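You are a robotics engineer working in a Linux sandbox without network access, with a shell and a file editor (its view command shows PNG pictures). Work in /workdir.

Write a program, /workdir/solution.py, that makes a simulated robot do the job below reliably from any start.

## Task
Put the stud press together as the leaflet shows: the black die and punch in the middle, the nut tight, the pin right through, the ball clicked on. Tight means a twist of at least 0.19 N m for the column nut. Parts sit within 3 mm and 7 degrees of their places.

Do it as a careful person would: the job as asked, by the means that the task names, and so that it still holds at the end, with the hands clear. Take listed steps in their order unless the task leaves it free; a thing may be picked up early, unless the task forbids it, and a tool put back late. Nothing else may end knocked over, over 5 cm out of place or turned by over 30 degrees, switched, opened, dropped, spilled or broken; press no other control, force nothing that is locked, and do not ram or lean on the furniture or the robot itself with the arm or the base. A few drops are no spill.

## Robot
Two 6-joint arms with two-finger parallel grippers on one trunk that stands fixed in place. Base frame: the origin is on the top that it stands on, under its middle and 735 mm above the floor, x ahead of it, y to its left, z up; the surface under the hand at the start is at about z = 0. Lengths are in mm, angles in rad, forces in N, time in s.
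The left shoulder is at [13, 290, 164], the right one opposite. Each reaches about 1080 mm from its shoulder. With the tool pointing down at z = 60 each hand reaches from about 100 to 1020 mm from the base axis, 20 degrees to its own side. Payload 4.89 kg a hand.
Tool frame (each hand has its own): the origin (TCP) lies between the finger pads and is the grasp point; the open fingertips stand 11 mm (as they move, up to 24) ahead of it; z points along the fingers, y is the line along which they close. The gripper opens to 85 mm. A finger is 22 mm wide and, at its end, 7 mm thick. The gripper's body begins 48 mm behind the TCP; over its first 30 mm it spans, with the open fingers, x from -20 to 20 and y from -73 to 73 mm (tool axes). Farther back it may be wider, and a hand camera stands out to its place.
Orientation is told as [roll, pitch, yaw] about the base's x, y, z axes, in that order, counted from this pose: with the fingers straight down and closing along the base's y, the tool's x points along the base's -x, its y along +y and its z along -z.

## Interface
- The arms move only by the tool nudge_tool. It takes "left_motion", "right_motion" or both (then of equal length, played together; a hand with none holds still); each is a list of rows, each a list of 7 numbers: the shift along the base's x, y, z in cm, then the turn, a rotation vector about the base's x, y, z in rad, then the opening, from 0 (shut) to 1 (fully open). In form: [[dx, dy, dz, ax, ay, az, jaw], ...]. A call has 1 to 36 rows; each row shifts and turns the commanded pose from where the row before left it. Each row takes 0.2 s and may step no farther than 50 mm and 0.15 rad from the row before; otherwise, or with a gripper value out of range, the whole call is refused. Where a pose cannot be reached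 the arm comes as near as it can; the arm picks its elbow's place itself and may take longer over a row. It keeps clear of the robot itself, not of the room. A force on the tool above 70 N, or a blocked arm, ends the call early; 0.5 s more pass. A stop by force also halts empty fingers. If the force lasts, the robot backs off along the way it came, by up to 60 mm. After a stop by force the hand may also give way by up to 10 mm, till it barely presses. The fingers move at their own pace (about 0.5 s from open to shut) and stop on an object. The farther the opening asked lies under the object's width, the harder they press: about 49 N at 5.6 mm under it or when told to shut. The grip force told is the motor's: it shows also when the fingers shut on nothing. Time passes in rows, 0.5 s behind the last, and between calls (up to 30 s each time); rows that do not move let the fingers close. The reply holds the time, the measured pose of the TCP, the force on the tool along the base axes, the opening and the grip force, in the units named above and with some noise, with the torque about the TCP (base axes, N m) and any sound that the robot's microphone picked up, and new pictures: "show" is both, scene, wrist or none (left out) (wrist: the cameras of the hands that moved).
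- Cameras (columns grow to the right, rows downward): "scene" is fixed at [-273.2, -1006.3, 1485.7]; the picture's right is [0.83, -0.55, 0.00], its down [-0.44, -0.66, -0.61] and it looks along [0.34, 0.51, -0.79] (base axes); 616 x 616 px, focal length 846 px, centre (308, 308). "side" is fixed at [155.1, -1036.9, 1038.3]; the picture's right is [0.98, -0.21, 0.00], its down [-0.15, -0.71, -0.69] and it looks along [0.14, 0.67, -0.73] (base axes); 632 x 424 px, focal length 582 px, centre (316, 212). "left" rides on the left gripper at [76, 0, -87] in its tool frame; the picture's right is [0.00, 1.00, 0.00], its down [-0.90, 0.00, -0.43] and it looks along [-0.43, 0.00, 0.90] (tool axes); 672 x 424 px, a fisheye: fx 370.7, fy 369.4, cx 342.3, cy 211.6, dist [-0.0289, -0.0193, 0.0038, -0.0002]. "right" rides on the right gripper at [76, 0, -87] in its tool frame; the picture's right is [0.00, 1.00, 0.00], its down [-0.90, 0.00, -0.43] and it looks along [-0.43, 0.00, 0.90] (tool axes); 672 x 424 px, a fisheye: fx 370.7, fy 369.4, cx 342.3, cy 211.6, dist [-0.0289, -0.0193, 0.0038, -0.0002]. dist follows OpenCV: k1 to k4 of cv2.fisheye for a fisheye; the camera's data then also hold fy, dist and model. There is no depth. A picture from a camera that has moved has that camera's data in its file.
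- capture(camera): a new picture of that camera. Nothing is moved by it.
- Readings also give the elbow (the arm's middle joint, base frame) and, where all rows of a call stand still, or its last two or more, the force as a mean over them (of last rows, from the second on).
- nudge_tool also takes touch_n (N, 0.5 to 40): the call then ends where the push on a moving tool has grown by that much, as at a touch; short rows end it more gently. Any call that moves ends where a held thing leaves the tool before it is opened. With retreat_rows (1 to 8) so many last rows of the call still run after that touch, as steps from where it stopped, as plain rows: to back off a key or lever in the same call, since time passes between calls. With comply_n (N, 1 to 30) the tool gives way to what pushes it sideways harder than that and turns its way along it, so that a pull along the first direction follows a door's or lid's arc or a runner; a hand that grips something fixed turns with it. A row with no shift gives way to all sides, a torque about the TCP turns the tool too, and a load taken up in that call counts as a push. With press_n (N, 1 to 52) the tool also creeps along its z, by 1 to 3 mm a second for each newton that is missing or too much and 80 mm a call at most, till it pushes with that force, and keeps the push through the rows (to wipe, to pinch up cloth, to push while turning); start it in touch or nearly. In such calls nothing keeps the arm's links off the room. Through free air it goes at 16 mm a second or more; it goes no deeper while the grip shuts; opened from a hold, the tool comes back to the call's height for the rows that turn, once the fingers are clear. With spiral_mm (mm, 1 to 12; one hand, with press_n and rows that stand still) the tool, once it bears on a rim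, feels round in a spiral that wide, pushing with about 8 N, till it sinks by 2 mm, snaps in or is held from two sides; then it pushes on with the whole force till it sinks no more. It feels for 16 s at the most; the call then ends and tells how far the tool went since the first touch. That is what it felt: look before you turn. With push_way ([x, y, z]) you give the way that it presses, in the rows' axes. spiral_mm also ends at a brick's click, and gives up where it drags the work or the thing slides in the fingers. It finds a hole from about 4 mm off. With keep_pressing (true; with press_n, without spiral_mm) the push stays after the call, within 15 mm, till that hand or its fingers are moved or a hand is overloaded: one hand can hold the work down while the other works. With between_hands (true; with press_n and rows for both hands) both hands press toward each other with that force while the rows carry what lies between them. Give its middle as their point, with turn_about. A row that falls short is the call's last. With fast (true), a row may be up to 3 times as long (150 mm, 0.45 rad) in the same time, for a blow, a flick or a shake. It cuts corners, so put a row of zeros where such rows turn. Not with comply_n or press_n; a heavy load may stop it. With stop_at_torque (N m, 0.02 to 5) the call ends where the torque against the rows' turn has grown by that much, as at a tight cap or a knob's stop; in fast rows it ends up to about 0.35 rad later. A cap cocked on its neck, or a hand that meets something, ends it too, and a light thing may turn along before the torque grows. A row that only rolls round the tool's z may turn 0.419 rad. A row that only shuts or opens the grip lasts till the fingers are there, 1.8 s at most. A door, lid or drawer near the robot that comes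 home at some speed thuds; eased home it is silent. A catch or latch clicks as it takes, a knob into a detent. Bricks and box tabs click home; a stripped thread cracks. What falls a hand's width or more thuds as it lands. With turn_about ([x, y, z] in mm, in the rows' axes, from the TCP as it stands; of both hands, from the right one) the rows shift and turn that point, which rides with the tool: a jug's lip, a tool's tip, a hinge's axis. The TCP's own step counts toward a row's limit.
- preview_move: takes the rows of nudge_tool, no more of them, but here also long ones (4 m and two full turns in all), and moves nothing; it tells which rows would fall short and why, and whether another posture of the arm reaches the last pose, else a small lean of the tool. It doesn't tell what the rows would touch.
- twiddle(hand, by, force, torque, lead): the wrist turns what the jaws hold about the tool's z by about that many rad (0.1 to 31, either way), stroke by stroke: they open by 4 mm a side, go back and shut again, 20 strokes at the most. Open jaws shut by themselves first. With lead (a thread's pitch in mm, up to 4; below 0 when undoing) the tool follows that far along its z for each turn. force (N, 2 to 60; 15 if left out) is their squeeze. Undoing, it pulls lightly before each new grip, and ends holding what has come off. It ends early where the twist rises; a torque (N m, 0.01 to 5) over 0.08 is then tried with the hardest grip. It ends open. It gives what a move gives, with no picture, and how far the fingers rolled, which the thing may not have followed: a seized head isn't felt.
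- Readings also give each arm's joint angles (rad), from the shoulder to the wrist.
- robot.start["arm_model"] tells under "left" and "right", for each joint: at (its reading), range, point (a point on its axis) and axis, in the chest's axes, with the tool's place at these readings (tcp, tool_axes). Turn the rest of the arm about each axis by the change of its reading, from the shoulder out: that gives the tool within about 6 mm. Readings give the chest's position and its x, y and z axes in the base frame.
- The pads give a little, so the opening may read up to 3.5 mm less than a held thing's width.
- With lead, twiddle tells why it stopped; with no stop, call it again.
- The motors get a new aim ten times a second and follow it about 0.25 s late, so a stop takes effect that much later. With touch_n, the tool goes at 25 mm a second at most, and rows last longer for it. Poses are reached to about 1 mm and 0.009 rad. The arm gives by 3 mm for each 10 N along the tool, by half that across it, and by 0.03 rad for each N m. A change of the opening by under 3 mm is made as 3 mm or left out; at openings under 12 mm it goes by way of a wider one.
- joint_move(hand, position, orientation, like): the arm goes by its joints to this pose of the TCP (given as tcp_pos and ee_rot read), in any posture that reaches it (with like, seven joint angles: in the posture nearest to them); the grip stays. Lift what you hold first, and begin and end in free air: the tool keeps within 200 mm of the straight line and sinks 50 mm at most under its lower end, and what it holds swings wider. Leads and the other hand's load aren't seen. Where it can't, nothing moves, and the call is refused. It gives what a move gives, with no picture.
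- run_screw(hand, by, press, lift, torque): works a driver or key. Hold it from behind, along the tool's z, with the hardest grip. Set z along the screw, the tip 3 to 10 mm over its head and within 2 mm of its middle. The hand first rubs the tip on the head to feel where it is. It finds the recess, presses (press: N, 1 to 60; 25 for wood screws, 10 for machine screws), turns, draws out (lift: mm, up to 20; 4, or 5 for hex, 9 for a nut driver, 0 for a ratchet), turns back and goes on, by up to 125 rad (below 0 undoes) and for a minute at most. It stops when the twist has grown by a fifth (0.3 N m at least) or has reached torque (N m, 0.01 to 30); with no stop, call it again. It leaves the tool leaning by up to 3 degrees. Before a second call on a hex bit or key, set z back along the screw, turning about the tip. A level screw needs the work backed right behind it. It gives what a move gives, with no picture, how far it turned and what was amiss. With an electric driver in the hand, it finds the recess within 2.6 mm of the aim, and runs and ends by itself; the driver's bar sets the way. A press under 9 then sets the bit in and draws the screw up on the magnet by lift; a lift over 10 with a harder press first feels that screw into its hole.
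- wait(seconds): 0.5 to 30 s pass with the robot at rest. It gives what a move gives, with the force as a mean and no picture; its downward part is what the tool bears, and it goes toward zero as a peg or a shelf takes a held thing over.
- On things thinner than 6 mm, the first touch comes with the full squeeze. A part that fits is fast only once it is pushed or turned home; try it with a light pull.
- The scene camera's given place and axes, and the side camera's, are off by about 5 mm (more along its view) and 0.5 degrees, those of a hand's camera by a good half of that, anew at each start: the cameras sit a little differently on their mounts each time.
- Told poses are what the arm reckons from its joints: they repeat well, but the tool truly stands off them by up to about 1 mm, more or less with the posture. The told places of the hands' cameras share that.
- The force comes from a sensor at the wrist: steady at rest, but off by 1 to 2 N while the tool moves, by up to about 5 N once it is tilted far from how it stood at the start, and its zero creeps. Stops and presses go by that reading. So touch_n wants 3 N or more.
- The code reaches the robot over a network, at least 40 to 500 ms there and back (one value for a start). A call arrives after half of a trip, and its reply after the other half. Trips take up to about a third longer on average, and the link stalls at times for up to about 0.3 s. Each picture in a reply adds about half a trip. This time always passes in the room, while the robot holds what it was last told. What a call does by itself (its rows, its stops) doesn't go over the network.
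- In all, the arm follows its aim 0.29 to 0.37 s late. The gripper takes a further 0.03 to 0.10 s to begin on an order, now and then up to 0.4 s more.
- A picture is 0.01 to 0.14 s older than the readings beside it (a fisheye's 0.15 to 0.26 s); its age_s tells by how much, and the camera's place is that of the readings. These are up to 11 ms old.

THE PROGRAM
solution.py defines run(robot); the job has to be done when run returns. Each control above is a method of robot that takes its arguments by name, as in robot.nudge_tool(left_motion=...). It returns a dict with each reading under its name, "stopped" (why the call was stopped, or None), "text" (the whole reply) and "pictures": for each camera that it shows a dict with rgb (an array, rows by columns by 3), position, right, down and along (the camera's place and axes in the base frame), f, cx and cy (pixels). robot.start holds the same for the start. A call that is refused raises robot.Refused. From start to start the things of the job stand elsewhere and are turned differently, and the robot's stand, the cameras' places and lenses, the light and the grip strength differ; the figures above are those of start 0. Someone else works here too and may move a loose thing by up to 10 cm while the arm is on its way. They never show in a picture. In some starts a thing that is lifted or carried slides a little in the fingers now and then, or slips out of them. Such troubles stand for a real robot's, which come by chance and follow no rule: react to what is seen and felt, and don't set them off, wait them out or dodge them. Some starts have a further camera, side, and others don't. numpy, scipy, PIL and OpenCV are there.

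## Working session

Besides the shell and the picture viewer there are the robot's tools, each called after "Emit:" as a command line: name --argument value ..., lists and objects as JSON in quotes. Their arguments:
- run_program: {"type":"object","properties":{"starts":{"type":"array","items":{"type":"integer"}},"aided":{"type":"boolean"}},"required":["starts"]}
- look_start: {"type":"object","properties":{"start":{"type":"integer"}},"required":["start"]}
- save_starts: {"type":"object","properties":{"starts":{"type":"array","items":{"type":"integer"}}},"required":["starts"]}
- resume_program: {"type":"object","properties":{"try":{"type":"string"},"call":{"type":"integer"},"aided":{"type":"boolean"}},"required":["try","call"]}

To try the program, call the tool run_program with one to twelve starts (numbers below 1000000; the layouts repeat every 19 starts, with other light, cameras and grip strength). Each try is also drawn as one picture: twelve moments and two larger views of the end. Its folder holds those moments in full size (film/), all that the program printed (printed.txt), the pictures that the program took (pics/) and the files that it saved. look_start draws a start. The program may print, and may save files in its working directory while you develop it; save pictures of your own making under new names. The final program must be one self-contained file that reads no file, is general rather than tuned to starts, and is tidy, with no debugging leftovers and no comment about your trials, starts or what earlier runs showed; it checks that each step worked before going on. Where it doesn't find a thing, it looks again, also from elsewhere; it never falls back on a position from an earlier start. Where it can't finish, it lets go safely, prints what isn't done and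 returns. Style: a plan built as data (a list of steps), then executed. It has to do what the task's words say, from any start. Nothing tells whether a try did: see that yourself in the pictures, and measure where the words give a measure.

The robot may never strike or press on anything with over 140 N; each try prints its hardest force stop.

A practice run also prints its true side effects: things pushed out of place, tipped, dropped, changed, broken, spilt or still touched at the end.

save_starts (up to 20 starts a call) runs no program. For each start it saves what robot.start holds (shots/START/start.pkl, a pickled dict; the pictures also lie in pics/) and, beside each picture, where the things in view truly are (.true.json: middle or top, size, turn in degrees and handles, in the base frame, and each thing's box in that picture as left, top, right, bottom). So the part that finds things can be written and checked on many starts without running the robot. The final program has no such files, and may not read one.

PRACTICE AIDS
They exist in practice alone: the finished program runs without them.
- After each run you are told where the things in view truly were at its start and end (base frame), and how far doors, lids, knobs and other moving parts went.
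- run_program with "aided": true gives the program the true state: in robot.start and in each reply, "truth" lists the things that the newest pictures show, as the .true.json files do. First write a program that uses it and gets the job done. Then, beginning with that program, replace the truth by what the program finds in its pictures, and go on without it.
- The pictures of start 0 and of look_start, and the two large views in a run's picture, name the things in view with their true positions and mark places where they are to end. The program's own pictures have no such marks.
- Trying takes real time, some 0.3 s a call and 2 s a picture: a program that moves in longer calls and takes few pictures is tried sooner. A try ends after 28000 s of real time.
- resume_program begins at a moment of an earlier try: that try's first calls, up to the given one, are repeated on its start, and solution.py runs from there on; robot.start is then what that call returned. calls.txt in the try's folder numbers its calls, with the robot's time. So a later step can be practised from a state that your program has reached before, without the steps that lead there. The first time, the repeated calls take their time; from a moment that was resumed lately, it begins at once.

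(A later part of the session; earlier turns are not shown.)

```bash
cd /workdir; cat src/g_scene.py src/h_grips.py
```

```text
# ---------------------------------------------------------------- knowing where things are

SURVEY_SPOTS = ((-70, -120, 130), (20, 30, 130), (130, 170, 130), (130, 170, 370), (20, 30, 370), (-70, -120, 370))
SURVEY_DODGES = ((0, 0, 0), (40, 0, 0), (0, 50, 0), (40, 50, 0), (0, 0, -1.2), (0, 0, 1.2), (80, 50, 0), (120, 50, 0))
SURVEY_BOX = ((-280, -545, 0), (370, 590, 100))
SURE = 0.42  # the likeness from which a find is trusted


def find_base(cell):
    """The rough pose of the press's base, from the first two views that show it."""
    views = []
    for arm, (eye_y, target_y) in itertools.product(cell.arms, ((0, 0), (150, 30), (-130, -60), (300, 200))):
        eyes = [np.array([x, eye_y * arm.side, 400.0]) for x in (260, 320)]
        if view := cell.look(arm, np.array([400.0, target_y * arm.side, 0]), [(eye, 0) for eye in eyes]):
            arm.tint = np.median(view.rgb[60:260, 140:540].reshape(-1, 3), 0)
            views = views[-2:] + [view]
        if len(views) > 1:
            volume = Volume(views, (120, -350, 0), np.array([600, 350, 100]), 4, ["green"], CAMERA_POLE)
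            guesses = volume.search(BASE_SHAPE, "green", UP, steps(1, 0.05), (10, 12))
            merit, guess = max(guesses, key=lambda guess: guess[0], default=(0, None))
            if merit > 0.8:
                return fit(BASE_SHAPE, shifted(guess, -Z * guess[2, 3]), views, CAMERA_POLE, (6, 6, 0, 0, 0, 0.05), (10, 7, 5, 3))
    raise Setback("the base of the press is nowhere to be seen")


def get_bearings(cell):
    """Find the bench, and from it each camera's true place and the board's colour in it."""
    base = Part(BASE, find_base(cell), fitted=True)
    cell.parts, cell.bench = [base], base.pose
    for arm in cell.arms:
        target, views = apply(cell.bench, (45, 0, 40)), []
        for distance, pitch, swing in ((380, 0.15, 0), (250, 0.55, -1.3), (240, 0.7, 0), (250, 0.55, 1.3)):
            sight = turn(Z * swing * arm.side) @ [math.sin(pitch), 0, -math.cos(pitch)]
            views.append(cell.look(arm, target, [(target - (distance + more) * sight, swing * arm.side) for more in (0, 40, 80)]))
        views = [view for view in views if view]
        if len(views) < 2:
            raise Setback(f"the {arm.name} camera cannot get a view of the press")
        arm.mount, base.pose, miss = calibrate(views, cell.bench, cell.things(base))
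        if miss > 1.5:
            raise Setback(f"the {arm.name} camera's views of the press do not agree")
        cell.bench = base.pose
        board = apply(cell.bench, list(itertools.product(range(-130, 180, 15), range(-400, 400, 15), [BOARD_TOP])))
        arm.tint = np.median(np.concatenate([view.sample(view.rgb, view.project(board[view.shows(board, cell.things())]))
                                             for view in views]), 0)


def survey(cell, kit, height=390, fallen=False):
    """Look over the whole table for those parts of the kit whose places are not known."""
    views = []
    for arm, (eye_x, target_x, y) in itertools.product(cell.arms, SURVEY_SPOTS):
        spots = [(apply(cell.bench, (eye_x + ahead, (y - inward) * arm.side, height)), yaw * arm.side)
                 for ahead, inward, yaw in SURVEY_DODGES]
        views.append(cell.look(arm, apply(cell.bench, (target_x, 1.05 * y * arm.side, 0)), spots))
    views, corners = [view for view in views if view], apply(cell.bench, SURVEY_BOX)
    for least, rivals in ((0.52, 1), (0.15, 1 + fallen)):
        missing = list((Counter(kit) - Counter(part.kind for part in cell.parts)).elements())
        if missing:
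            finds = identify(missing * rivals, views, *corners, cell.things(), 2.5, fallen)
            cell.parts += [Part(kind, placing) for score, kind, placing in finds if score > least]
    cell.surveyed = True


def settled(kind, placing, others):
    """The pose with the noise taken out of it: level if it nearly is, and resting on what it nearly touches."""
    for mask in ((0, 0, 1), (1, 1, 0)) if kind.round else np.eye(3):
        up = placing[:3, :3] @ (placing[2, :3] * mask)
        if angle_between(up, Z) * kind.shape.radius < 2:
            placing = turned(placing, turn_onto(up, Z), apply(placing, kind.shape.centre))
    lift = np.arange(-2.5, 2.6, 0.25)
    gaps = np.array([kind.gaps(shifted(placing, Z * height), others).min() for height in lift])
    return shifted(placing, Z * lift[gaps > 0][0]) if gaps[0] < 0 < gaps[-1] else placing


def examine(cell, part):
    """Find the part's pose anew from near by, and those of its neighbours.  Gives the views; none if it is not there."""
    kind, target, views = part.kind, part.middle, []
    top = target[2] + kind.shape.radius + 30
    if part.lost:
        target = target - Z * (cell.things().hit(target[None], -Z[None])[0] - 12)
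    for reach in (110, 130, 130) if part.lost else (35, 120, 120):
        for _ in range(1 if views else 2):
            views.append(cell.look_closely(target, 0.8 * kind.shape.radius + 50 * part.lost, views, cell.things(part)))
        for other in cell.parts:
            if not (other is part or other.fitted or other.lost) and other.bulk.distance(target[None])[0] < kind.shape.radius + 90:
                score, _, placing = refine(other.kind, other.pose, views, cell.things(other))
                other.pose = placing if score > SURE else other.pose
        span, level = (kind.shape.radius + reach) * np.array([1, 1, 0]), target * [1, 1, 0]
        finds = identify([kind], views[-3:], level - span, level + span + Z * max(top, 80), cell.things(part),
                         1.5 if span[0] < 85 else 2, reach > 100 or part.setbacks > 0, [(kind, part.pose)])
        if finds and finds[0][0] > SURE:
            part.pose, part.lost = settled(kind, finds[0][2], cell.things(part)), False
            return views if norm((part.middle - target)[:2]) < 30 else examine(cell, part)
    return []


def hole_in_ball(views, centres, others, expected):
    """The direction of the ball's hole and True; or, if no view shows it, its likeliest direction and False."""
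    ways, merit, seen = sphere(3000), np.zeros(3000), np.zeros(3000)
    first = unit(cross(ways, [0.6, 0.8, 0]))
    ring = circle(8)[:, :1, None] * first + circle(8)[:, 1:2, None] * cross(ways, first)
    for view, centre in zip(views, centres):
        mouths = centre + KNOB_FLAT * ways
        facing = ramp((unit(view.eye - mouths) * ways).sum(1), 0.15, 0.6) * view.shows(mouths, others)
        inside, around = (np.log(view.sample(view.soft, view.project(mouths + radius * ring)).mean(-1) + 6.0) for radius in (2.3, 6.3))
        merit += facing * (np.sort(around, 0)[1] - inside.mean(0) - 0.12)
        seen = np.maximum(seen, facing)
    if merit.max() > 0.12:
        near = ways @ ways[merit.argmax()] > 0.95
        return unit(np.maximum(merit - 0.6 * merit.max(), 0) * near @ ways), True
    odds = (1 - seen) ** 2 * np.exp(2 * ways @ expected)
    return ways[::10][(ramp(ways[::10] @ ways.T, 0.3, 0.9) @ odds).argmax()], False


def with_hole(placing, direction):
    """The ball's pose, turned so that its hole points this way."""
    return turned(placing, turn_onto(-placing[:3, 2], direction), apply(placing, Z * KNOB_FLAT))


def examine_ball(cell, part, views):
    """Go round the lying ball until its hole is seen, or as much of it as can be."""
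    centre, others = apply(part.pose, Z * KNOB_FLAT), cell.things(part)
    while True:
        direction, found = hole_in_ball(views, [centre] * len(views), others, -Z)
        if found or len(views) > 4:
            part.pose = with_hole(part.pose, direction)
            return
        views.append(cell.look_closely(centre, 10, views, others, pitch=1.0))


def seek(cell, kind, kit, seat):
    """A loose part of this kind, freshly seen from near by."""
    def awkwardness(part):
        return norm(part.pose[:3, 3] - seat[:3, 3]) > 25, part.setbacks, round(1 - abs(part.pose[2, 2]), 1), cell.parts.index(part)

    for height in (None, 330, 280, 400):
        if height:
            survey(cell, kit, height, fallen=True)
        for part in sorted((part for part in cell.parts if part.kind is kind and not part.fitted), key=awkwardness):
            if views := examine(cell, part):
                if kind is KNOB and norm(part.pose[:3, 3] - seat[:3, 3]) > 25:
                    examine_ball(cell, part, views)
                return part
            cell.parts.remove(part)
    raise Missing(f"the {kind.name} is nowhere to be seen")


def measure_hold(cell, arm, view):
    """Find how the part truly sits in the fingers, which fix only its place along their closing line."""
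    part, tool, others = arm.load, arm.tool, cell.things()
    shape, fall = part.kind.shape, unit(-Z + tool[2, 1] * tool[:3, 1])
    leeway = (2, 0.2, 2.5, 0.003, 0.06 * (part.kind is not KNOB), 0.003)
    finds = []
    for slide, swing in ((0, 0), (4, 0), (8, 0), (-4, 0), (1, 0.2), (1, -0.2)):
        start = shifted(turned(tool @ part.grip.hold, turn(swing * tool[:3, 1]), tool[:3, 3] + 16 * tool[:3, 2]), slide * fall)
        placing = fit(shape, start, [view], others, leeway, (9, 6, 4, 2.5, 2, 1.5), tool[:3, :3])
        finds.append((edge_support(shape, placing, [view], others) - 0.004 * abs(slide) - 0.15 * abs(swing), placing))
    support, placing = max(finds, key=lambda find: find[0])
    if support > 0.25:
        part.grip = replace(part.grip, hold=inverse(tool) @ placing)


def drift(cell, view, part, hidden=None):
    """The small move that takes a fitted part from its known pose to where this view shows it."""
    others = cell.things(part) if hidden is None else cell.things(part) + hidden
    placing = fit(part.kind.shape, part.pose, [view], others, (1.5, 1.5, 0.5, 0.001, 0.001, 0.008), (6, 4, 3, 2, 1.5))
    return placing @ inverse(part.pose)
# ---------------------------------------------------------------- choosing grips

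SPREAD = 10.0  # how much wider than a part the fingers open
STANDOFF = 45.0  # the straight run of the open hand to a part and away from it
LIFT = 55.0
HOVER = 22.0  # the gap between a part and its seat while both are looked at
STEEPEST = 1.15  # how far the hand may lean to pick a part up
NO_WAY = (np.inf, None)


@dataclass
class Grip:
    hold: np.ndarray  # the part's pose in the tool frame
    width: float
    cost: float
    pinch: int
    central: bool


@lru_cache(maxsize=None)
def grips_on(kind):
    """All ways to have the pads on the kind's pinches: from any side, and more or less deep and off centre."""
    grips = []
    for (rank, (middle, across, width)), side, lean in itertools.product(
            enumerate(kind.pinches), SIDES[kind.round:], np.arange(0, 2 * np.pi, np.pi / 12)):
        along = turn(across * lean) @ (-X if across[2] else -Z)
        rotation = np.column_stack([cross(side * across, along), side * across, along])
        for aside, depth in itertools.product((0, -4, 4, -7, 7), (2, 4, 6, 9, 13)):
            tool = pose(middle - rotation @ [aside, 0, fingertip(width) - depth], rotation)
            grips.append(Grip(inverse(tool), width, 0.3 * rank + 0.05 * abs(aside) + 1.6 / depth, rank, aside == 0))
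    return grips


def cheapest(candidates, judge):
    """The cheapest (cost, result) that `judge` makes of the candidates, given as (least cost, item)."""
    best = NO_WAY
    for least, item in sorted(candidates, key=lambda candidate: candidate[0]):
        if least >= best[0] - 0.04:
            break
        best = min(best, judge(least, item), key=lambda outcome: outcome[0])
    return best


def tools_at(arm, kind, grip, placing, steepest):
    """Costs and poses of the tool that has this grip on a part in this pose."""
    tools = placing @ kind.symmetries @ inverse(grip.hold)
    lean = np.arccos(-tools[:, 2, 2].clip(-1, 1))
    outward = unit((placing[:3, 3] - arm.root) * [1, 1, 0])
    return np.where(lean < steepest, lean ** 2 + 0.1 * (1 + tools[:, :3, 0] @ outward), np.inf), tools


def plan_reach(cell, arm, part, grip, placing, out, steepest, wanted):
    """(cost, tool) for taking or leaving the part in this pose, from which the shift `out` frees it."""
    costs, tools = tools_at(arm, part.kind, grip, placing, steepest)
    things = cell.things(part)
    around = things + part.kind.shape.bulk.at(placing)

    def crowding(room):
        return np.where(room > 0.5, 0.4 * np.maximum(wanted - room, 0), np.inf)

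    def judge(_, k):
        tool, room = tools[k], wanted
        if not all(cell.stance(arm, place, things) for place in (tool, shifted(tool, out), backed(tool, STANDOFF))):
            return NO_WAY
        for share in (0, 0.33, 0.67, 1):
            room = min(room, hand_gap(grip.width + SPREAD, backed(tool, share * STANDOFF), around, wanted))
            if room <= 0.5:
                return NO_WAY
            room = min(room, hand_gap(grip.width, shifted(tool, share * out), things, wanted))
        return costs[k] + crowding(room), tool

    corners = np.array([(x, side * (grip.width / 2 + y), fingertip(grip.width), 1)
                        for x in (-11, -4, 4, 11) for side in SIDES for y in (0, 6, 12)])
    corners = (corners @ tools.transpose(0, 2, 1))[..., :3]
    room = things.near(corners[0].mean(0), 70).distance(corners.reshape(-1, 3)).reshape(len(tools), -1).min(1)
    return cheapest(zip(costs + crowding(room), range(len(tools))), judge)


def plan_fit(cell, arm, part, grip, step):
    """(cost, (tool, how far short of its seat the part then is)) for fitting the part with this grip."""
    def judge(least, short):
        out = -step.way_in(cell) * (step.entry + HOVER - short)
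        cost, tool = plan_reach(cell, arm, part, grip, step.home(cell, short), out, step.steepest, 2.0)
        return least + cost, (tool, short)

    return cheapest({0.15 * slack: step.rest + slack for slack in (0, step.slack / 2, step.slack)}.items(), judge)


def least_fit_cost(cell, arm, grip, step):
    return tools_at(arm, step.kind, grip, step.home(cell), step.steepest)[0].min()


def plan_handover(cell, giver, part, held, step):
    """(cost, (grip, poses in the giver's tool frame)) for the other hand to take the part over and then fit it."""
    taker, holding = cell.other(giver), hand_bulk(held.width) + hand_bulk(held.width + SPREAD)
    loaded = holding + part.kind.shape.bulk.at(held.hold)

    def clear(grip, offset):
        return offset[2, 2] < 0.3 and all(
            hand_gap(grip.width, shifted(offset, Z * back), holding, 3) >= 3
            and hand_gap(grip.width + SPREAD, backed(offset, back), loaded, 3) >= 3 for back in (0, 15, 30, 50, 80))

    def judge(_, grip):
        offsets = [offset for offset in held.hold @ part.kind.symmetries @ inverse(grip.hold) if clear(grip, offset)]
        return (grip.cost + plan_fit(cell, taker, part, grip, step)[0], (grip, offsets)) if offsets else NO_WAY

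    return cheapest([(grip.cost + least_fit_cost(cell, taker, grip, step), grip)
                     for grip in grips_on(part.kind) if grip.central], judge)


def picks_of(cell, part):
    """The grips that are not too steep for the lying part, as (least cost, (arm, grip, their own cost))."""
    picks = [(tools_at(arm, part.kind, grip, part.pose, STEEPEST)[0].min(), arm, grip, grip.cost + 0.5 * rank)
             for rank, arm in enumerate(cell.arms_for(part.middle)) for grip in grips_on(part.kind)]
    return [(least + cost, (arm, grip, cost)) for least, arm, grip, cost in picks if least < np.inf]


def plan_pick(cell, part, arm, grip, cost):
    """(cost, (arm, grip, tool)) for picking the part up in this way."""
    more, tool = plan_reach(cell, arm, part, grip, part.pose, Z * LIFT, STEEPEST, 3.5)
    return cost + more, (arm, grip, tool)


def plain_picks(cell, part):
    """The best way to pick the part up by each of its pinches, whatever is to follow; the best of them first."""
    picks = picks_of(cell, part)
    bests = [cheapest([pick for pick in picks if pick[1][1].pinch == rank], lambda _, choice: plan_pick(cell, part, *choice))
             for rank in range(len(part.kind.pinches))]
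    return [pick for cost, pick in sorted(bests, key=lambda best: best[0]) if pick]


def choose_pick(cell, part, step):
    """(arm, grip, tool): so that the part can be fitted at once, or else be handed over, or at least be moved."""
    def judge(_, choice):
        cost, pick = plan_pick(cell, part, *choice)
        return (cost + plan_fit(cell, pick[0], part, pick[1], step)[0], pick) if cost < np.inf else NO_WAY

    direct = cheapest([(least + least_fit_cost(cell, *choice[:2], step), choice) for least, choice in picks_of(cell, part)], judge)[1]
    picks = [direct] if direct else plain_picks(cell, part)
    if len(picks) > 1:
        return next((pick for pick in picks if plan_handover(cell, pick[0], part, pick[1], step)[1]), picks[0])
    return picks[0] if picks else None
```

```bash
cd /workdir; cat src/i_actions.py src/j_plan.py dev/x_log.py
```

```text
# ---------------------------------------------------------------- handling the parts

def close_on(arm, part, grip):
    arm.move(opening=0, rest=3)
    if abs(arm.width - grip.width) > 3.5:
        arm.move(opening=max(arm.width, grip.width) + SPREAD, rest=2)
        arm.move(backed(arm.aim, STANDOFF), step=15)
        raise Setback(f"the fingers did not close on the {part.kind.name} as they should")


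def reach_in(arm, tool, part):
    """Run the open hand straight in to the pose; it backs out if it meets something on the way."""
    standoff = arm.aim
    arm.move(backed(tool, 20), step=15)
    if arm.move(tool, step=3, touch_n=5, rest=1):
        if (tool - arm.tool)[:3, 3] @ tool[:3, 2] > 3:
            arm.move(backed(arm.aim, 20), standoff, step=15)
            raise Setback(f"the hand met something on its way to the {part.kind.name}")
        arm.move(backed(arm.aim, 1), step=3)


def pick_up(cell, part, arm, grip, tool):
    kind = part.kind
    arm.move(opening=grip.width + SPREAD)
    cell.travel(arm, backed(tool, STANDOFF), then=[tool, shifted(tool, Z * LIFT)], show=True)
    views, others = [cell.view(arm)], cell.things(part)
    seen = fit(kind.shape, part.pose, views, others, (1.5, 1.5, 0.3, 0.005, 0.005, 0.02 * (not kind.round)), (6, 4, 3, 2, 1.5))
    if likeness(kind, seen, views, others) < 0.3:
        raise Setback(f"the {kind.name} is no longer where it was")
    reach_in(arm, seen @ inverse(part.pose) @ tool, part)
    close_on(arm, part, grip)
    arm.load, part.grip = part, grip
    if arm.move(shifted(arm.aim, Z * LIFT), step=5, touch_n=22):
        let_go(arm)
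        raise Setback(f"the {kind.name} is stuck")


def let_go(arm):
    """Open the fingers and draw the hand back."""
    width, part = arm.load.grip.width, arm.unload()
    arm.move(opening=width + SPREAD, rest=2)
    arm.move(backed(arm.aim, STANDOFF), step=15, show=True)
    return part


def put_down(cell, arm):
    """Set the held part down on a free spot of the board."""
    part, things = arm.load, cell.things()
    below = max(fingertip(part.grip.width), apply(part.grip.hold, part.kind.shape.skin)[:, 2].max())
    spots = apply(cell.bench, list(itertools.product(range(-90, 150, 20), range(-370, 371, 20), [BOARD_TOP + 20])))
    room = things[things.centre[:, 0, 2] > BOARD_TOP].distance(spots)
    for k in np.argsort(norm(spots - arm.aim[:3, 3]) / 12 - np.minimum(room, 70 + part.kind.shape.radius))[:150]:
        tool = pose(spots[k] + Z * below, tool_rotation(-Z, heading(spots[k] - arm.root)))
        if cell.stance(arm, tool, things) and cell.clearance(arm, tool, things) > 18 and cell.route(arm, tool, things):
            cell.travel(arm, tool)
            arm.move(shifted(tool, -Z * 35), step=2, touch_n=4)
            break
    let_go(arm).lost = True


def fetch(cell, part, step):
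    """Pick the part up for this step and give the arm; where it is hemmed in, first move its nearest neighbour away."""
    if pick := choose_pick(cell, part, step):
        pick_up(cell, part, *pick)
        return pick[0]
    loose = [other for other in cell.parts if not (other is part or other.fitted or other.lost)]
    for other in sorted(loose, key=lambda other: gap(part.kind.shape, part.pose, other.bulk, 80)):
        if gap(part.kind.shape, part.pose, other.bulk, 80) < 80 and examine(cell, other) and (picks := plain_picks(cell, other)):
            pick_up(cell, other, *picks[0])
            put_down(cell, picks[0][0])
            examine(cell, other)
            break
    raise Setback(f"there was no room to take the {part.kind.name}")


def hand_over(cell, giver, step):
    part, taker = giver.load, cell.other(giver)
    plan = plan_handover(cell, giver, part, part.grip, step)[1]
    if plan is None:
        put_down(cell, giver)
        raise Setback(f"the {part.kind.name} cannot be fitted as it is held")
    grip, offsets = plan
    taker.move(opening=grip.width + SPREAD)
    offset = cell.meet(giver, offsets, STANDOFF)
    held = giver.tool @ part.grip.hold
    seen = fit(part.kind.shape, held, [cell.view(taker)], cell.things(), (1, 1, 1, 0.003, 0.003, 0.003), (6, 4, 3, 2, 1.5))
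    reach_in(taker, seen @ inverse(held) @ giver.tool @ offset, part)
    close_on(taker, part, grip)
    let_go(giver)
    taker.load, part.grip = part, grip
    giver.move(backed(giver.aim, STANDOFF), step=15)
    return taker


def inspect_ball(cell, arm):
    """Show the held ball to the other camera until that has seen its hole squarely; False if it never does."""
    part, other = arm.load, cell.other(arm)
    own = cell.view(arm)
    measure_hold(cell, arm, own)
    centre, hand = apply(part.grip.hold, Z * KNOB_FLAT), hand_bulk(part.grip.width)
    views, centres = [own.moved(inverse(arm.tool))], [centre]
    other.move(opening=OPEN)
    for _ in range(5):
        hole = -part.grip.hold[:3, 2]
        ways = [way for way in sphere(150) if way @ hole > 0.86 and np.isinf(hand.hit(centre + 16 * way, way[None], -3)[0])]
        offsets = [pose(centre, turn_onto(Z, way)) @ looking(Z * 165, np.zeros(3), yaw) for way in ways for yaw in steps(np.pi, 0.8)]
        offsets = [offset for offset in offsets if hand_gap(OPEN, offset, hand) > 15]
        if not offsets:
            break
        cell.meet(arm, offsets)
        views.append(cell.view(other).moved(inverse(arm.tool)))
        seen = fit(KNOB_SHAPE, part.grip.hold, views[-1:], hand[:0], (1.5, 1.5, 1.5, 0, 0, 0), (7, 5, 3, 2, 1.5))
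        centres.append(apply(seen, Z * KNOB_FLAT))
        other.move(backed(other.aim, 60))
        hole, found = hole_in_ball(views, centres, hand[:0], hole)
        part.grip = replace(part.grip, hold=with_hole(part.grip.hold, hole))
        if found and angle_between(hole, views[-1].eye - centre) < 0.8:
            return True
    return False


def make_ready(cell, arm, step):
    """Pass the part from hand to hand until one can fit it; gives that arm."""
    for _ in range(3):
        if (step.kind is not KNOB or inspect_ball(cell, arm)) and plan_fit(cell, arm, arm.load, arm.load.grip, step)[0] < np.inf:
            return arm
        arm = hand_over(cell, arm, step)
    raise Setback(f"neither hand gets a grip with which it can fit the {step.kind.name}")


def line_up(cell, arm, step):
    """Hover before the seat and look at both; gives the tool's goal and how far short of its seat that leaves the part."""
    part = arm.load
    for _ in range(3):
        cost, plan = plan_fit(cell, arm, part, part.grip, step)
        if cost == np.inf:
            break
        tool, short = plan
        placing = tool @ part.grip.hold
        hover = shifted(tool, -step.way_in(cell) * (step.entry + HOVER - short))
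        cell.travel(arm, hover, then=[tool, backed(tool, STANDOFF)], show=True)
        view = cell.view(arm)
        measure_hold(cell, arm, view)
        held = part.kind.shape.bulk.at(arm.tool @ part.grip.hold)
        goal = drift(cell, view, step.support(cell), held) @ placing @ inverse(part.grip.hold)
        if norm((goal - tool)[:3, 3]) < 6 and angle_between(goal[:3, 2], tool[:3, 2]) < 0.1:
            return goal, short
    raise Setback(f"the {part.kind.name} has shifted in the fingers")


def fit_in(cell, arm, step):
    """Guide the held part into its seat, feeling round for the way in where it catches."""
    goal, short = line_up(cell, arm, step)
    way, hover = step.way_in(cell), arm.aim
    mouth = shifted(goal, -way * (step.entry - short + 4))

    def left():
        return (goal - arm.tool)[:3, 3] @ way

    arm.trim(mouth, way)
    arm.move(shifted(goal, way * (3 if short == step.rest else 0)), step=2, rest=1, touch_n=step.touch)
    for press in (10, 12, 16, 22):
        if left() > 1.5:
            arm.move(rest=3, press_n=press, spiral_mm=4, push_way=way.tolist())
    if left() > 2.5:
        arm.move(shifted(arm.aim, -way * (step.entry - short + 4 - left())), step=4, touch_n=25)
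        arm.move(hover, step=10)
        raise Setback(f"the {step.kind.name} does not go into its seat")


def is_seated(cell, part, step, views):
    """Whether the views show the part in its seat, or resting on the way into it."""
    part.pose = step.home(cell, step.rest)
    views = [view.moved(inverse(drift(cell, view, step.support(cell)))) for view in views]
    others, finds = cell.things(part), []
    for short in np.linspace(0, step.rest, 1 + int(step.rest / 3)):
        placing = fit(part.kind.shape, step.home(cell, short), views, others, (1, 1, 1.5, 0.02, 0.02, 0.02), (7, 5, 3, 2, 1.5))
        if part.kind.apart(placing, step.home(cell, short)) < 2.8:
            finds.append((likeness(part.kind, placing, views, others), short))
    score, short = max(finds, default=(0, step.rest))
    part.pose = step.home(cell, short)
    return score > 0.35


def second_look(cell, part):
    views = []
    for _ in range(2):
        views.append(cell.look_closely(part.middle, 0.8 * part.kind.shape.radius, views, cell.things(part)))
    return views


def come_over(cell, part, step, opening, height):
    """Bring a hand straight over the part's axis; gives the arm and its pose with the fingertips at that height of the part."""
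    place, things = apply(part.pose, Z * (height + fingertip(opening))), cell.things()
    for arm in sorted(cell.arms, key=lambda arm: norm(arm.aim[:3, 3] - place)):
        for swing in (0, -0.5, 0.5, -1, 1):
            tool = pose(place, tool_rotation(-Z, heading(place - arm.root) + swing))
            if cell.stance(arm, tool, things) and cell.stance(arm, backed(tool, STANDOFF), things):
                arm.move(opening=opening)
                cell.travel(arm, backed(tool, STANDOFF), then=[tool], show=True)
                return arm, drift(cell, cell.view(arm), step.support(cell)) @ tool
    raise Setback(f"no hand can get over the {part.kind.name}")


def screw_down(cell, part, step):
    arm, tool = come_over(cell, part, step, 40, 3.5)
    reach_in(arm, tool, part)
    tight = any(arm.screw(NUT_TORQUE, THREAD_PITCH) for _ in range(6))
    arm.unwind(STANDOFF)
    arm.move(backed(tool, STANDOFF), show=True)
    home = replace(step, rest=0.0)
    if not (tight and (is_seated(cell, part, home, [cell.view(arm)]) or is_seated(cell, part, home, second_look(cell, part)))):
        raise Setback("the nut is not down tight")


def click_on(cell, part, step):
    arm, tool = come_over(cell, part, step, 0, KNOB_FLAT + 15.4)
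    arm.move(backed(tool, 6), step=15)
    if arm.move(backed(tool, -8), step=2, touch_n=4):
        for press in (40, 52):
            if not any("snap" in sound for hand in cell.arms for sound in hand.heard):
                arm.move(rest=15, press_n=press)
    arm.move(backed(tool, STANDOFF), step=15)
    if not any("snap" in sound for hand in cell.arms for sound in hand.heard):
        raise Setback("the ball has not clicked on")
# ---------------------------------------------------------------- the plan

NUT_TORQUE, THREAD_PITCH = 0.3, 1.25
TRIES = 8


@dataclass
class Step:
    """One part, and how it is fitted to the part that it goes `on`, in that part's frame."""
    kind: Kind
    on: Kind
    seat: np.ndarray
    entry: float  # how far short of its seat it first meets something
    way: tuple = (0, 0, -1)  # the direction in which it goes in
    touch: float = 5.0  # the push at which it counts as having caught
    slack: float = 0.0  # how far it may be left to slide home by its weight
    steepest: float = 1.0  # how far the hand may lean
    rest: float = 0.0  # how far short of its seat it stays until `finish` drives it home
    finish: Callable = None

    def support(self, cell):
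        return next(part for part in cell.parts if part.fitted and part.kind is self.on)

    def way_in(self, cell):
        return self.support(cell).pose[:3, :3] @ self.way

    def home(self, cell, short=0.0):
        return shifted(self.support(cell).pose @ self.seat, -short * self.way_in(cell))


PLAN = [
    *(Step(kind, BASE, pose((0, y, 30.8)), entry=14, slack=5)
      for kind, y in zip((BRASS_DIE, BLACK_DIE, BRASS_DIE), STATIONS)),
    Step(FENCE, BASE, pose((33, 0, 28.5)), entry=17),
    Step(HEAD, BASE, pose((0, 0, 87)), entry=88, touch=9, steepest=0.6),
    Step(WASHER, BASE, pose((COLUMN_X, 0, 156.3)), entry=19, slack=4),
    Step(NUT, BASE, pose((COLUMN_X, 0, 162.6)), entry=12.5, rest=8.3, finish=screw_down),
    *(Step(SPRING, HEAD, pose((0, y, 15)), entry=4) for y in STATIONS),
    *(Step(kind, HEAD, pose((0, y, -13)), entry=52, slack=5)
      for kind, y in zip((BRASS_PUNCH, BLACK_PUNCH, BRASS_PUNCH), STATIONS)),
    Step(LEVER, HEAD, pose((0, 0, 51.5)), entry=21),
    Step(PIN, HEAD, pose((PIVOT_X, 23.5, 60.6), turn_onto(Z, -Y)), entry=42, way=(0, 1, 0), touch=8),
    Step(KNOB, LEVER, pose((HANDLE_X, 0, 79)), entry=13.5, steepest=1.7, rest=1.3, finish=click_on),
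]
KIT = [step.kind for step in PLAN]


def carry_out(cell, step):
    """Fit the step's part; after a setback, go on from wherever the part then is."""
    part, placed = None, False
    for _ in range(TRIES):
        try:
            placed = placed and is_seated(cell, part, step, second_look(cell, part))
            if not placed:
                arm = next((arm for arm in cell.arms if arm.load), None)
                if arm and arm.load is not part:
                    put_down(cell, arm)
                if not (arm and arm.load):
                    part = seek(cell, step.kind, KIT, step.home(cell))
                    arm = fetch(cell, part, step)
                arm = make_ready(cell, arm, step)
                fit_in(cell, arm, step)
                placed = True
                let_go(arm)
                if not is_seated(cell, part, step, [cell.view(arm)]):
                    continue
            if step.finish:
                step.finish(cell, part, step)
            part.fitted = True
            return True
        except Setback as setback:
            print(f"Setback: {setback}.")
            if part:
                part.setbacks += 1
    return False


def withdraw(cell):
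    """Put down whatever is still held, and take both hands away from the press."""
    for arm in cell.arms:
        with suppress(Setback):
            if arm.load:
                put_down(cell, arm)
        with suppress(Setback):
            cell.park(arm, np.array([[*apply(cell.bench, (50, 0, 120)), 130]]))


def run(robot):
    cell, remaining = Cell(robot), list(PLAN)
    try:
        get_bearings(cell)
        survey(cell, KIT)
        while remaining and carry_out(cell, remaining[0]):
            remaining.pop(0)
    except (Setback, Missing, robot.Refused) as trouble:
        print(f"Stopping: {trouble}.")
    if cell.bench is not None:
        withdraw(cell)
    print("Not fitted: " + ", ".join(step.kind.name for step in remaining) + "." if remaining else "The press is assembled.")
# ---- development hooks
import pickle as _pk, time as _t, traceback as _tb, functools as _ft, resource as _rs
_S=dict(n=0,cell=None,calls=0,depth=0)
def _f(x):
    if isinstance(x,np.ndarray): return str(np.round(x[:3,3] if x.shape==(4,4) else x,1).tolist()).replace(', ',' ')
    if isinstance(x,(float,np.floating)): return '%.2f'%x
    return str(x)
def log(*a):
    c=_S['cell']; clock=max(arm.reply['clock'] for arm in c.arms) if c else 0
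    open('log.txt','a').write('%5.0f #%d '%(clock,_S['calls'])+' '.join(_f(x) for x in a)+'\n')
def _state():
    c=_S['cell']
    return dict(bench=c.bench,parts=[(p.kind.name,p.pose,p.grip and (p.grip.hold,p.grip.width,p.grip.cost),p.lost,p.fitted) for p in c.parts],
        arms=[(a.name,a.mount,a.tint,a.aim,a.opening,a.load and c.parts.index(a.load),a.tool) for a in c.arms],calls=_S['calls'])
def _save(view,tag):
    _S['n']+=1; name='v%03d_%s.pkl'%(_S['n'],tag.replace(' ','_'))
    _pk.dump(dict(png=cv2.imencode('.png',view.rgb)[1],told=view.told,camera=view.camera,focal=view.focal,centre=view.centre,lens=view.lens,size=view.size,hand=view.arm.name,
        screen=list(vars(view.screen).values()),state=_state(),truth=view.arm.reply.get('truth')),open(name,'wb')); return name[:4]
_view=Cell.view
def _v(self,arm):
    v=_view(self,arm); v.tag=_save(v,[f.name for f in _tb.extract_stack() if f.name in('find_base','get_bearings','survey','examine','examine_ball','pick_up','hand_over','inspect_ball','line_up','second_look','come_over','screw_down','carry_out')][-1]+'_'+_S.get('kind','')); return v
Cell.view=_v
def _wrap(name,after=None,before=None):
    f=globals()[name]
    @_ft.wraps(f)
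    def g(*a,**k):
        t=_t.process_time(); b=before(*a,**k) if before else None
        try: r=f(*a,**k)
        except (Setback,Missing) as e: log('!!',name,e); raise
        if after: log(name,*after(r,b,*a,**k),'cpu%.1f'%(_t.process_time()-t))
        return r
    globals()[name]=g
_tilt=lambda T:round(math.degrees(angle_between(T[:3,2],Z)))
_lean=lambda T:round(math.degrees(angle_between(T[:3,2],-Z)))
def _b(cell,T): return inverse(cell.bench)@T
_wrap('get_bearings',lambda r,b,c:(c.bench,heading(c.bench[:3,0])*1e3,*[a.mount for a in c.arms]))
_wrap('survey',lambda r,b,c,*a,**k:[' '.join('%s%s/%d'%(p.kind.name.replace('brass ','').replace('black ','b'),str(p.middle.round().astype(int).tolist()).replace(', ',' '),_tilt(p.pose)) for p in c.parts if not p.fitted)])
_idf=identify
def identify(w,*a,**k):
    r=_idf(w,*a,**k); _S['score']=[round(float(f[0]),2) for f in r]; return r
_wrap('examine',lambda r,b,c,p:(p.kind.name,[v.tag for v in r],p.middle,'moved',norm(p.middle-b),'tilt',_tilt(p.pose),_S.get('score')),lambda c,p:p.middle)
_wrap('examine_ball',lambda r,b,c,p,v:(len(v),-p.pose[:3,2]))
_wrap('choose_pick',lambda r,b,c,p,s:('NONE',) if r is None else (r[0].name,'lean',_lean(r[2]),'w',r[1].width,'cost',r[1].cost,'mid',apply(r[1].hold,p.kind.shape.centre),'rel',_lean(r[1].hold)))
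_wrap('reach_in',lambda r,b,arm,tool,p:('corr',b,'miss',(arm.tool-tool)[:3,3],arm.reply['stopped'] or ''),lambda arm,tool,p:(tool-backed(arm.aim,-STANDOFF))[:3,3])
_wrap('pick_up',lambda r,b,c,p,a,g,t:('width',a.width,'F',a.force))
_wrap('hand_over',lambda r,b,c,g,s:(r.name,'width',r.width,r.tool,_lean(r.tool)))
_wrap('inspect_ball',lambda r,b,c,a:(r,(-a.load.grip.hold[:3,2]*100).round()))
_wrap('put_down',lambda r,b,c,a:(a.tool,))
def _hold(r,b,c,a,v):
    h=a.load.grip.hold; k=a.load.kind
    return v.tag,'d',apply(h,k.shape.centre)-apply(b,k.shape.centre),'rot',np.degrees(rotvec_of(h[:3,:3]@b[:3,:3].T))[1],'sup',edge_support(k.shape,a.tool@h,[v],c.things())
_wrap('measure_hold',_hold,lambda c,a,v:a.load.grip.hold)
_wrap('line_up',lambda r,b,c,a,s:('drift',_S['drift'],'short',r[1],'lean',_lean(r[0]),'yaw',a.yaw_of(r[0])))
_dr=drift
def drift(c,v,p,h=None):
    r=_dr(c,v,p,h); _S['drift']=np.r_[apply(r,p.pose[:3,3])-p.pose[:3,3],heading(r[:3,0])*1e3]; return r
_lu=line_up
def line_up(c,a,s):
    r=_lu(c,a,s); _S['goal']=r[0]; _S['way']=s.way_in(c); return r
_mv=Arm.move
def _m(self,*g,**k):
    r=_mv(self,*g,**k)
    if ('touch_n' in k or 'press_n' in k) and _tb.extract_stack()[-2].name in('fit_in','click_on'):
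        log('   ','spiral' if 'spiral_mm' in k else 'press' if 'press_n' in k else 'touch','off',(self.tool-_S['goal'])[:3,3],'F',self.force,'w',self.width,(r or '')[:60],self.reply.get('heard') or '')
    return r
Arm.move=_m
_sc=Arm.screw
def _s(self,*a):
    r=_sc(self,*a); log('    screw',self.tool,self.reply['stopped']); return r
Arm.screw=_s
_wrap('fit_in')
_lk=likeness
def likeness(*a):
    r=_lk(*a); _S['like']=r; _S['likepose']=a[1]; return r
_wrap('is_seated',lambda r,b,c,p,s,v:(r,[x.tag for x in v],'like',_S['like'],'off',(_S['likepose']-p.pose)[:3,3],'drift',_S['drift']),lambda *a:_S.update(like=0.))
_ri=reach_in
def reach_in(*a):
    _S['prelike']=_S.get('like'); log('    like',_S.get('like')); return _ri(*a)
for _n in('screw_down','click_on','seek','make_ready'): _wrap(_n)
_co=carry_out
def carry_out(c,s):
    _S['kind']=s.kind.name; k=[i for i,x in enumerate(PLAN) if x is s][0]; _pk.dump(_state(),open('state%02d.pkl'%k,'wb'))
    log('== STEP',k,s.kind.name,'rss',_rs.getrusage(0).ru_maxrss//1024); return _co(c,s)
class _R:
    def __init__(s,r): s._r=r
    def __getattr__(s,n):
        x=getattr(s._r,n)
        if n in('nudge_tool','twiddle','capture','preview_move','wait'):
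            def g(**k):
                _S['calls']+=1; r=x(**k)
                if r.get('heard') : log('    heard',r['heard'])
                if r.get('stopped') and 'touch_n' not in k and 'press_n' not in k and n!='twiddle' or 'out of reach' in r.get('text',''): log('    STOP',r.get('stopped'),r['text'][-200:] if 'out of reach' in r['text'] else '')
                return r
            return g
        return x
_ci=Cell.__init__
def _c(self,robot): _ci(self,robot); _S['cell']=self
Cell.__init__=_c
_run=run
def run(robot):
    try: _run(_R(robot)); log('END')
    except Exception: log(_tb.format_exc()); raise
```

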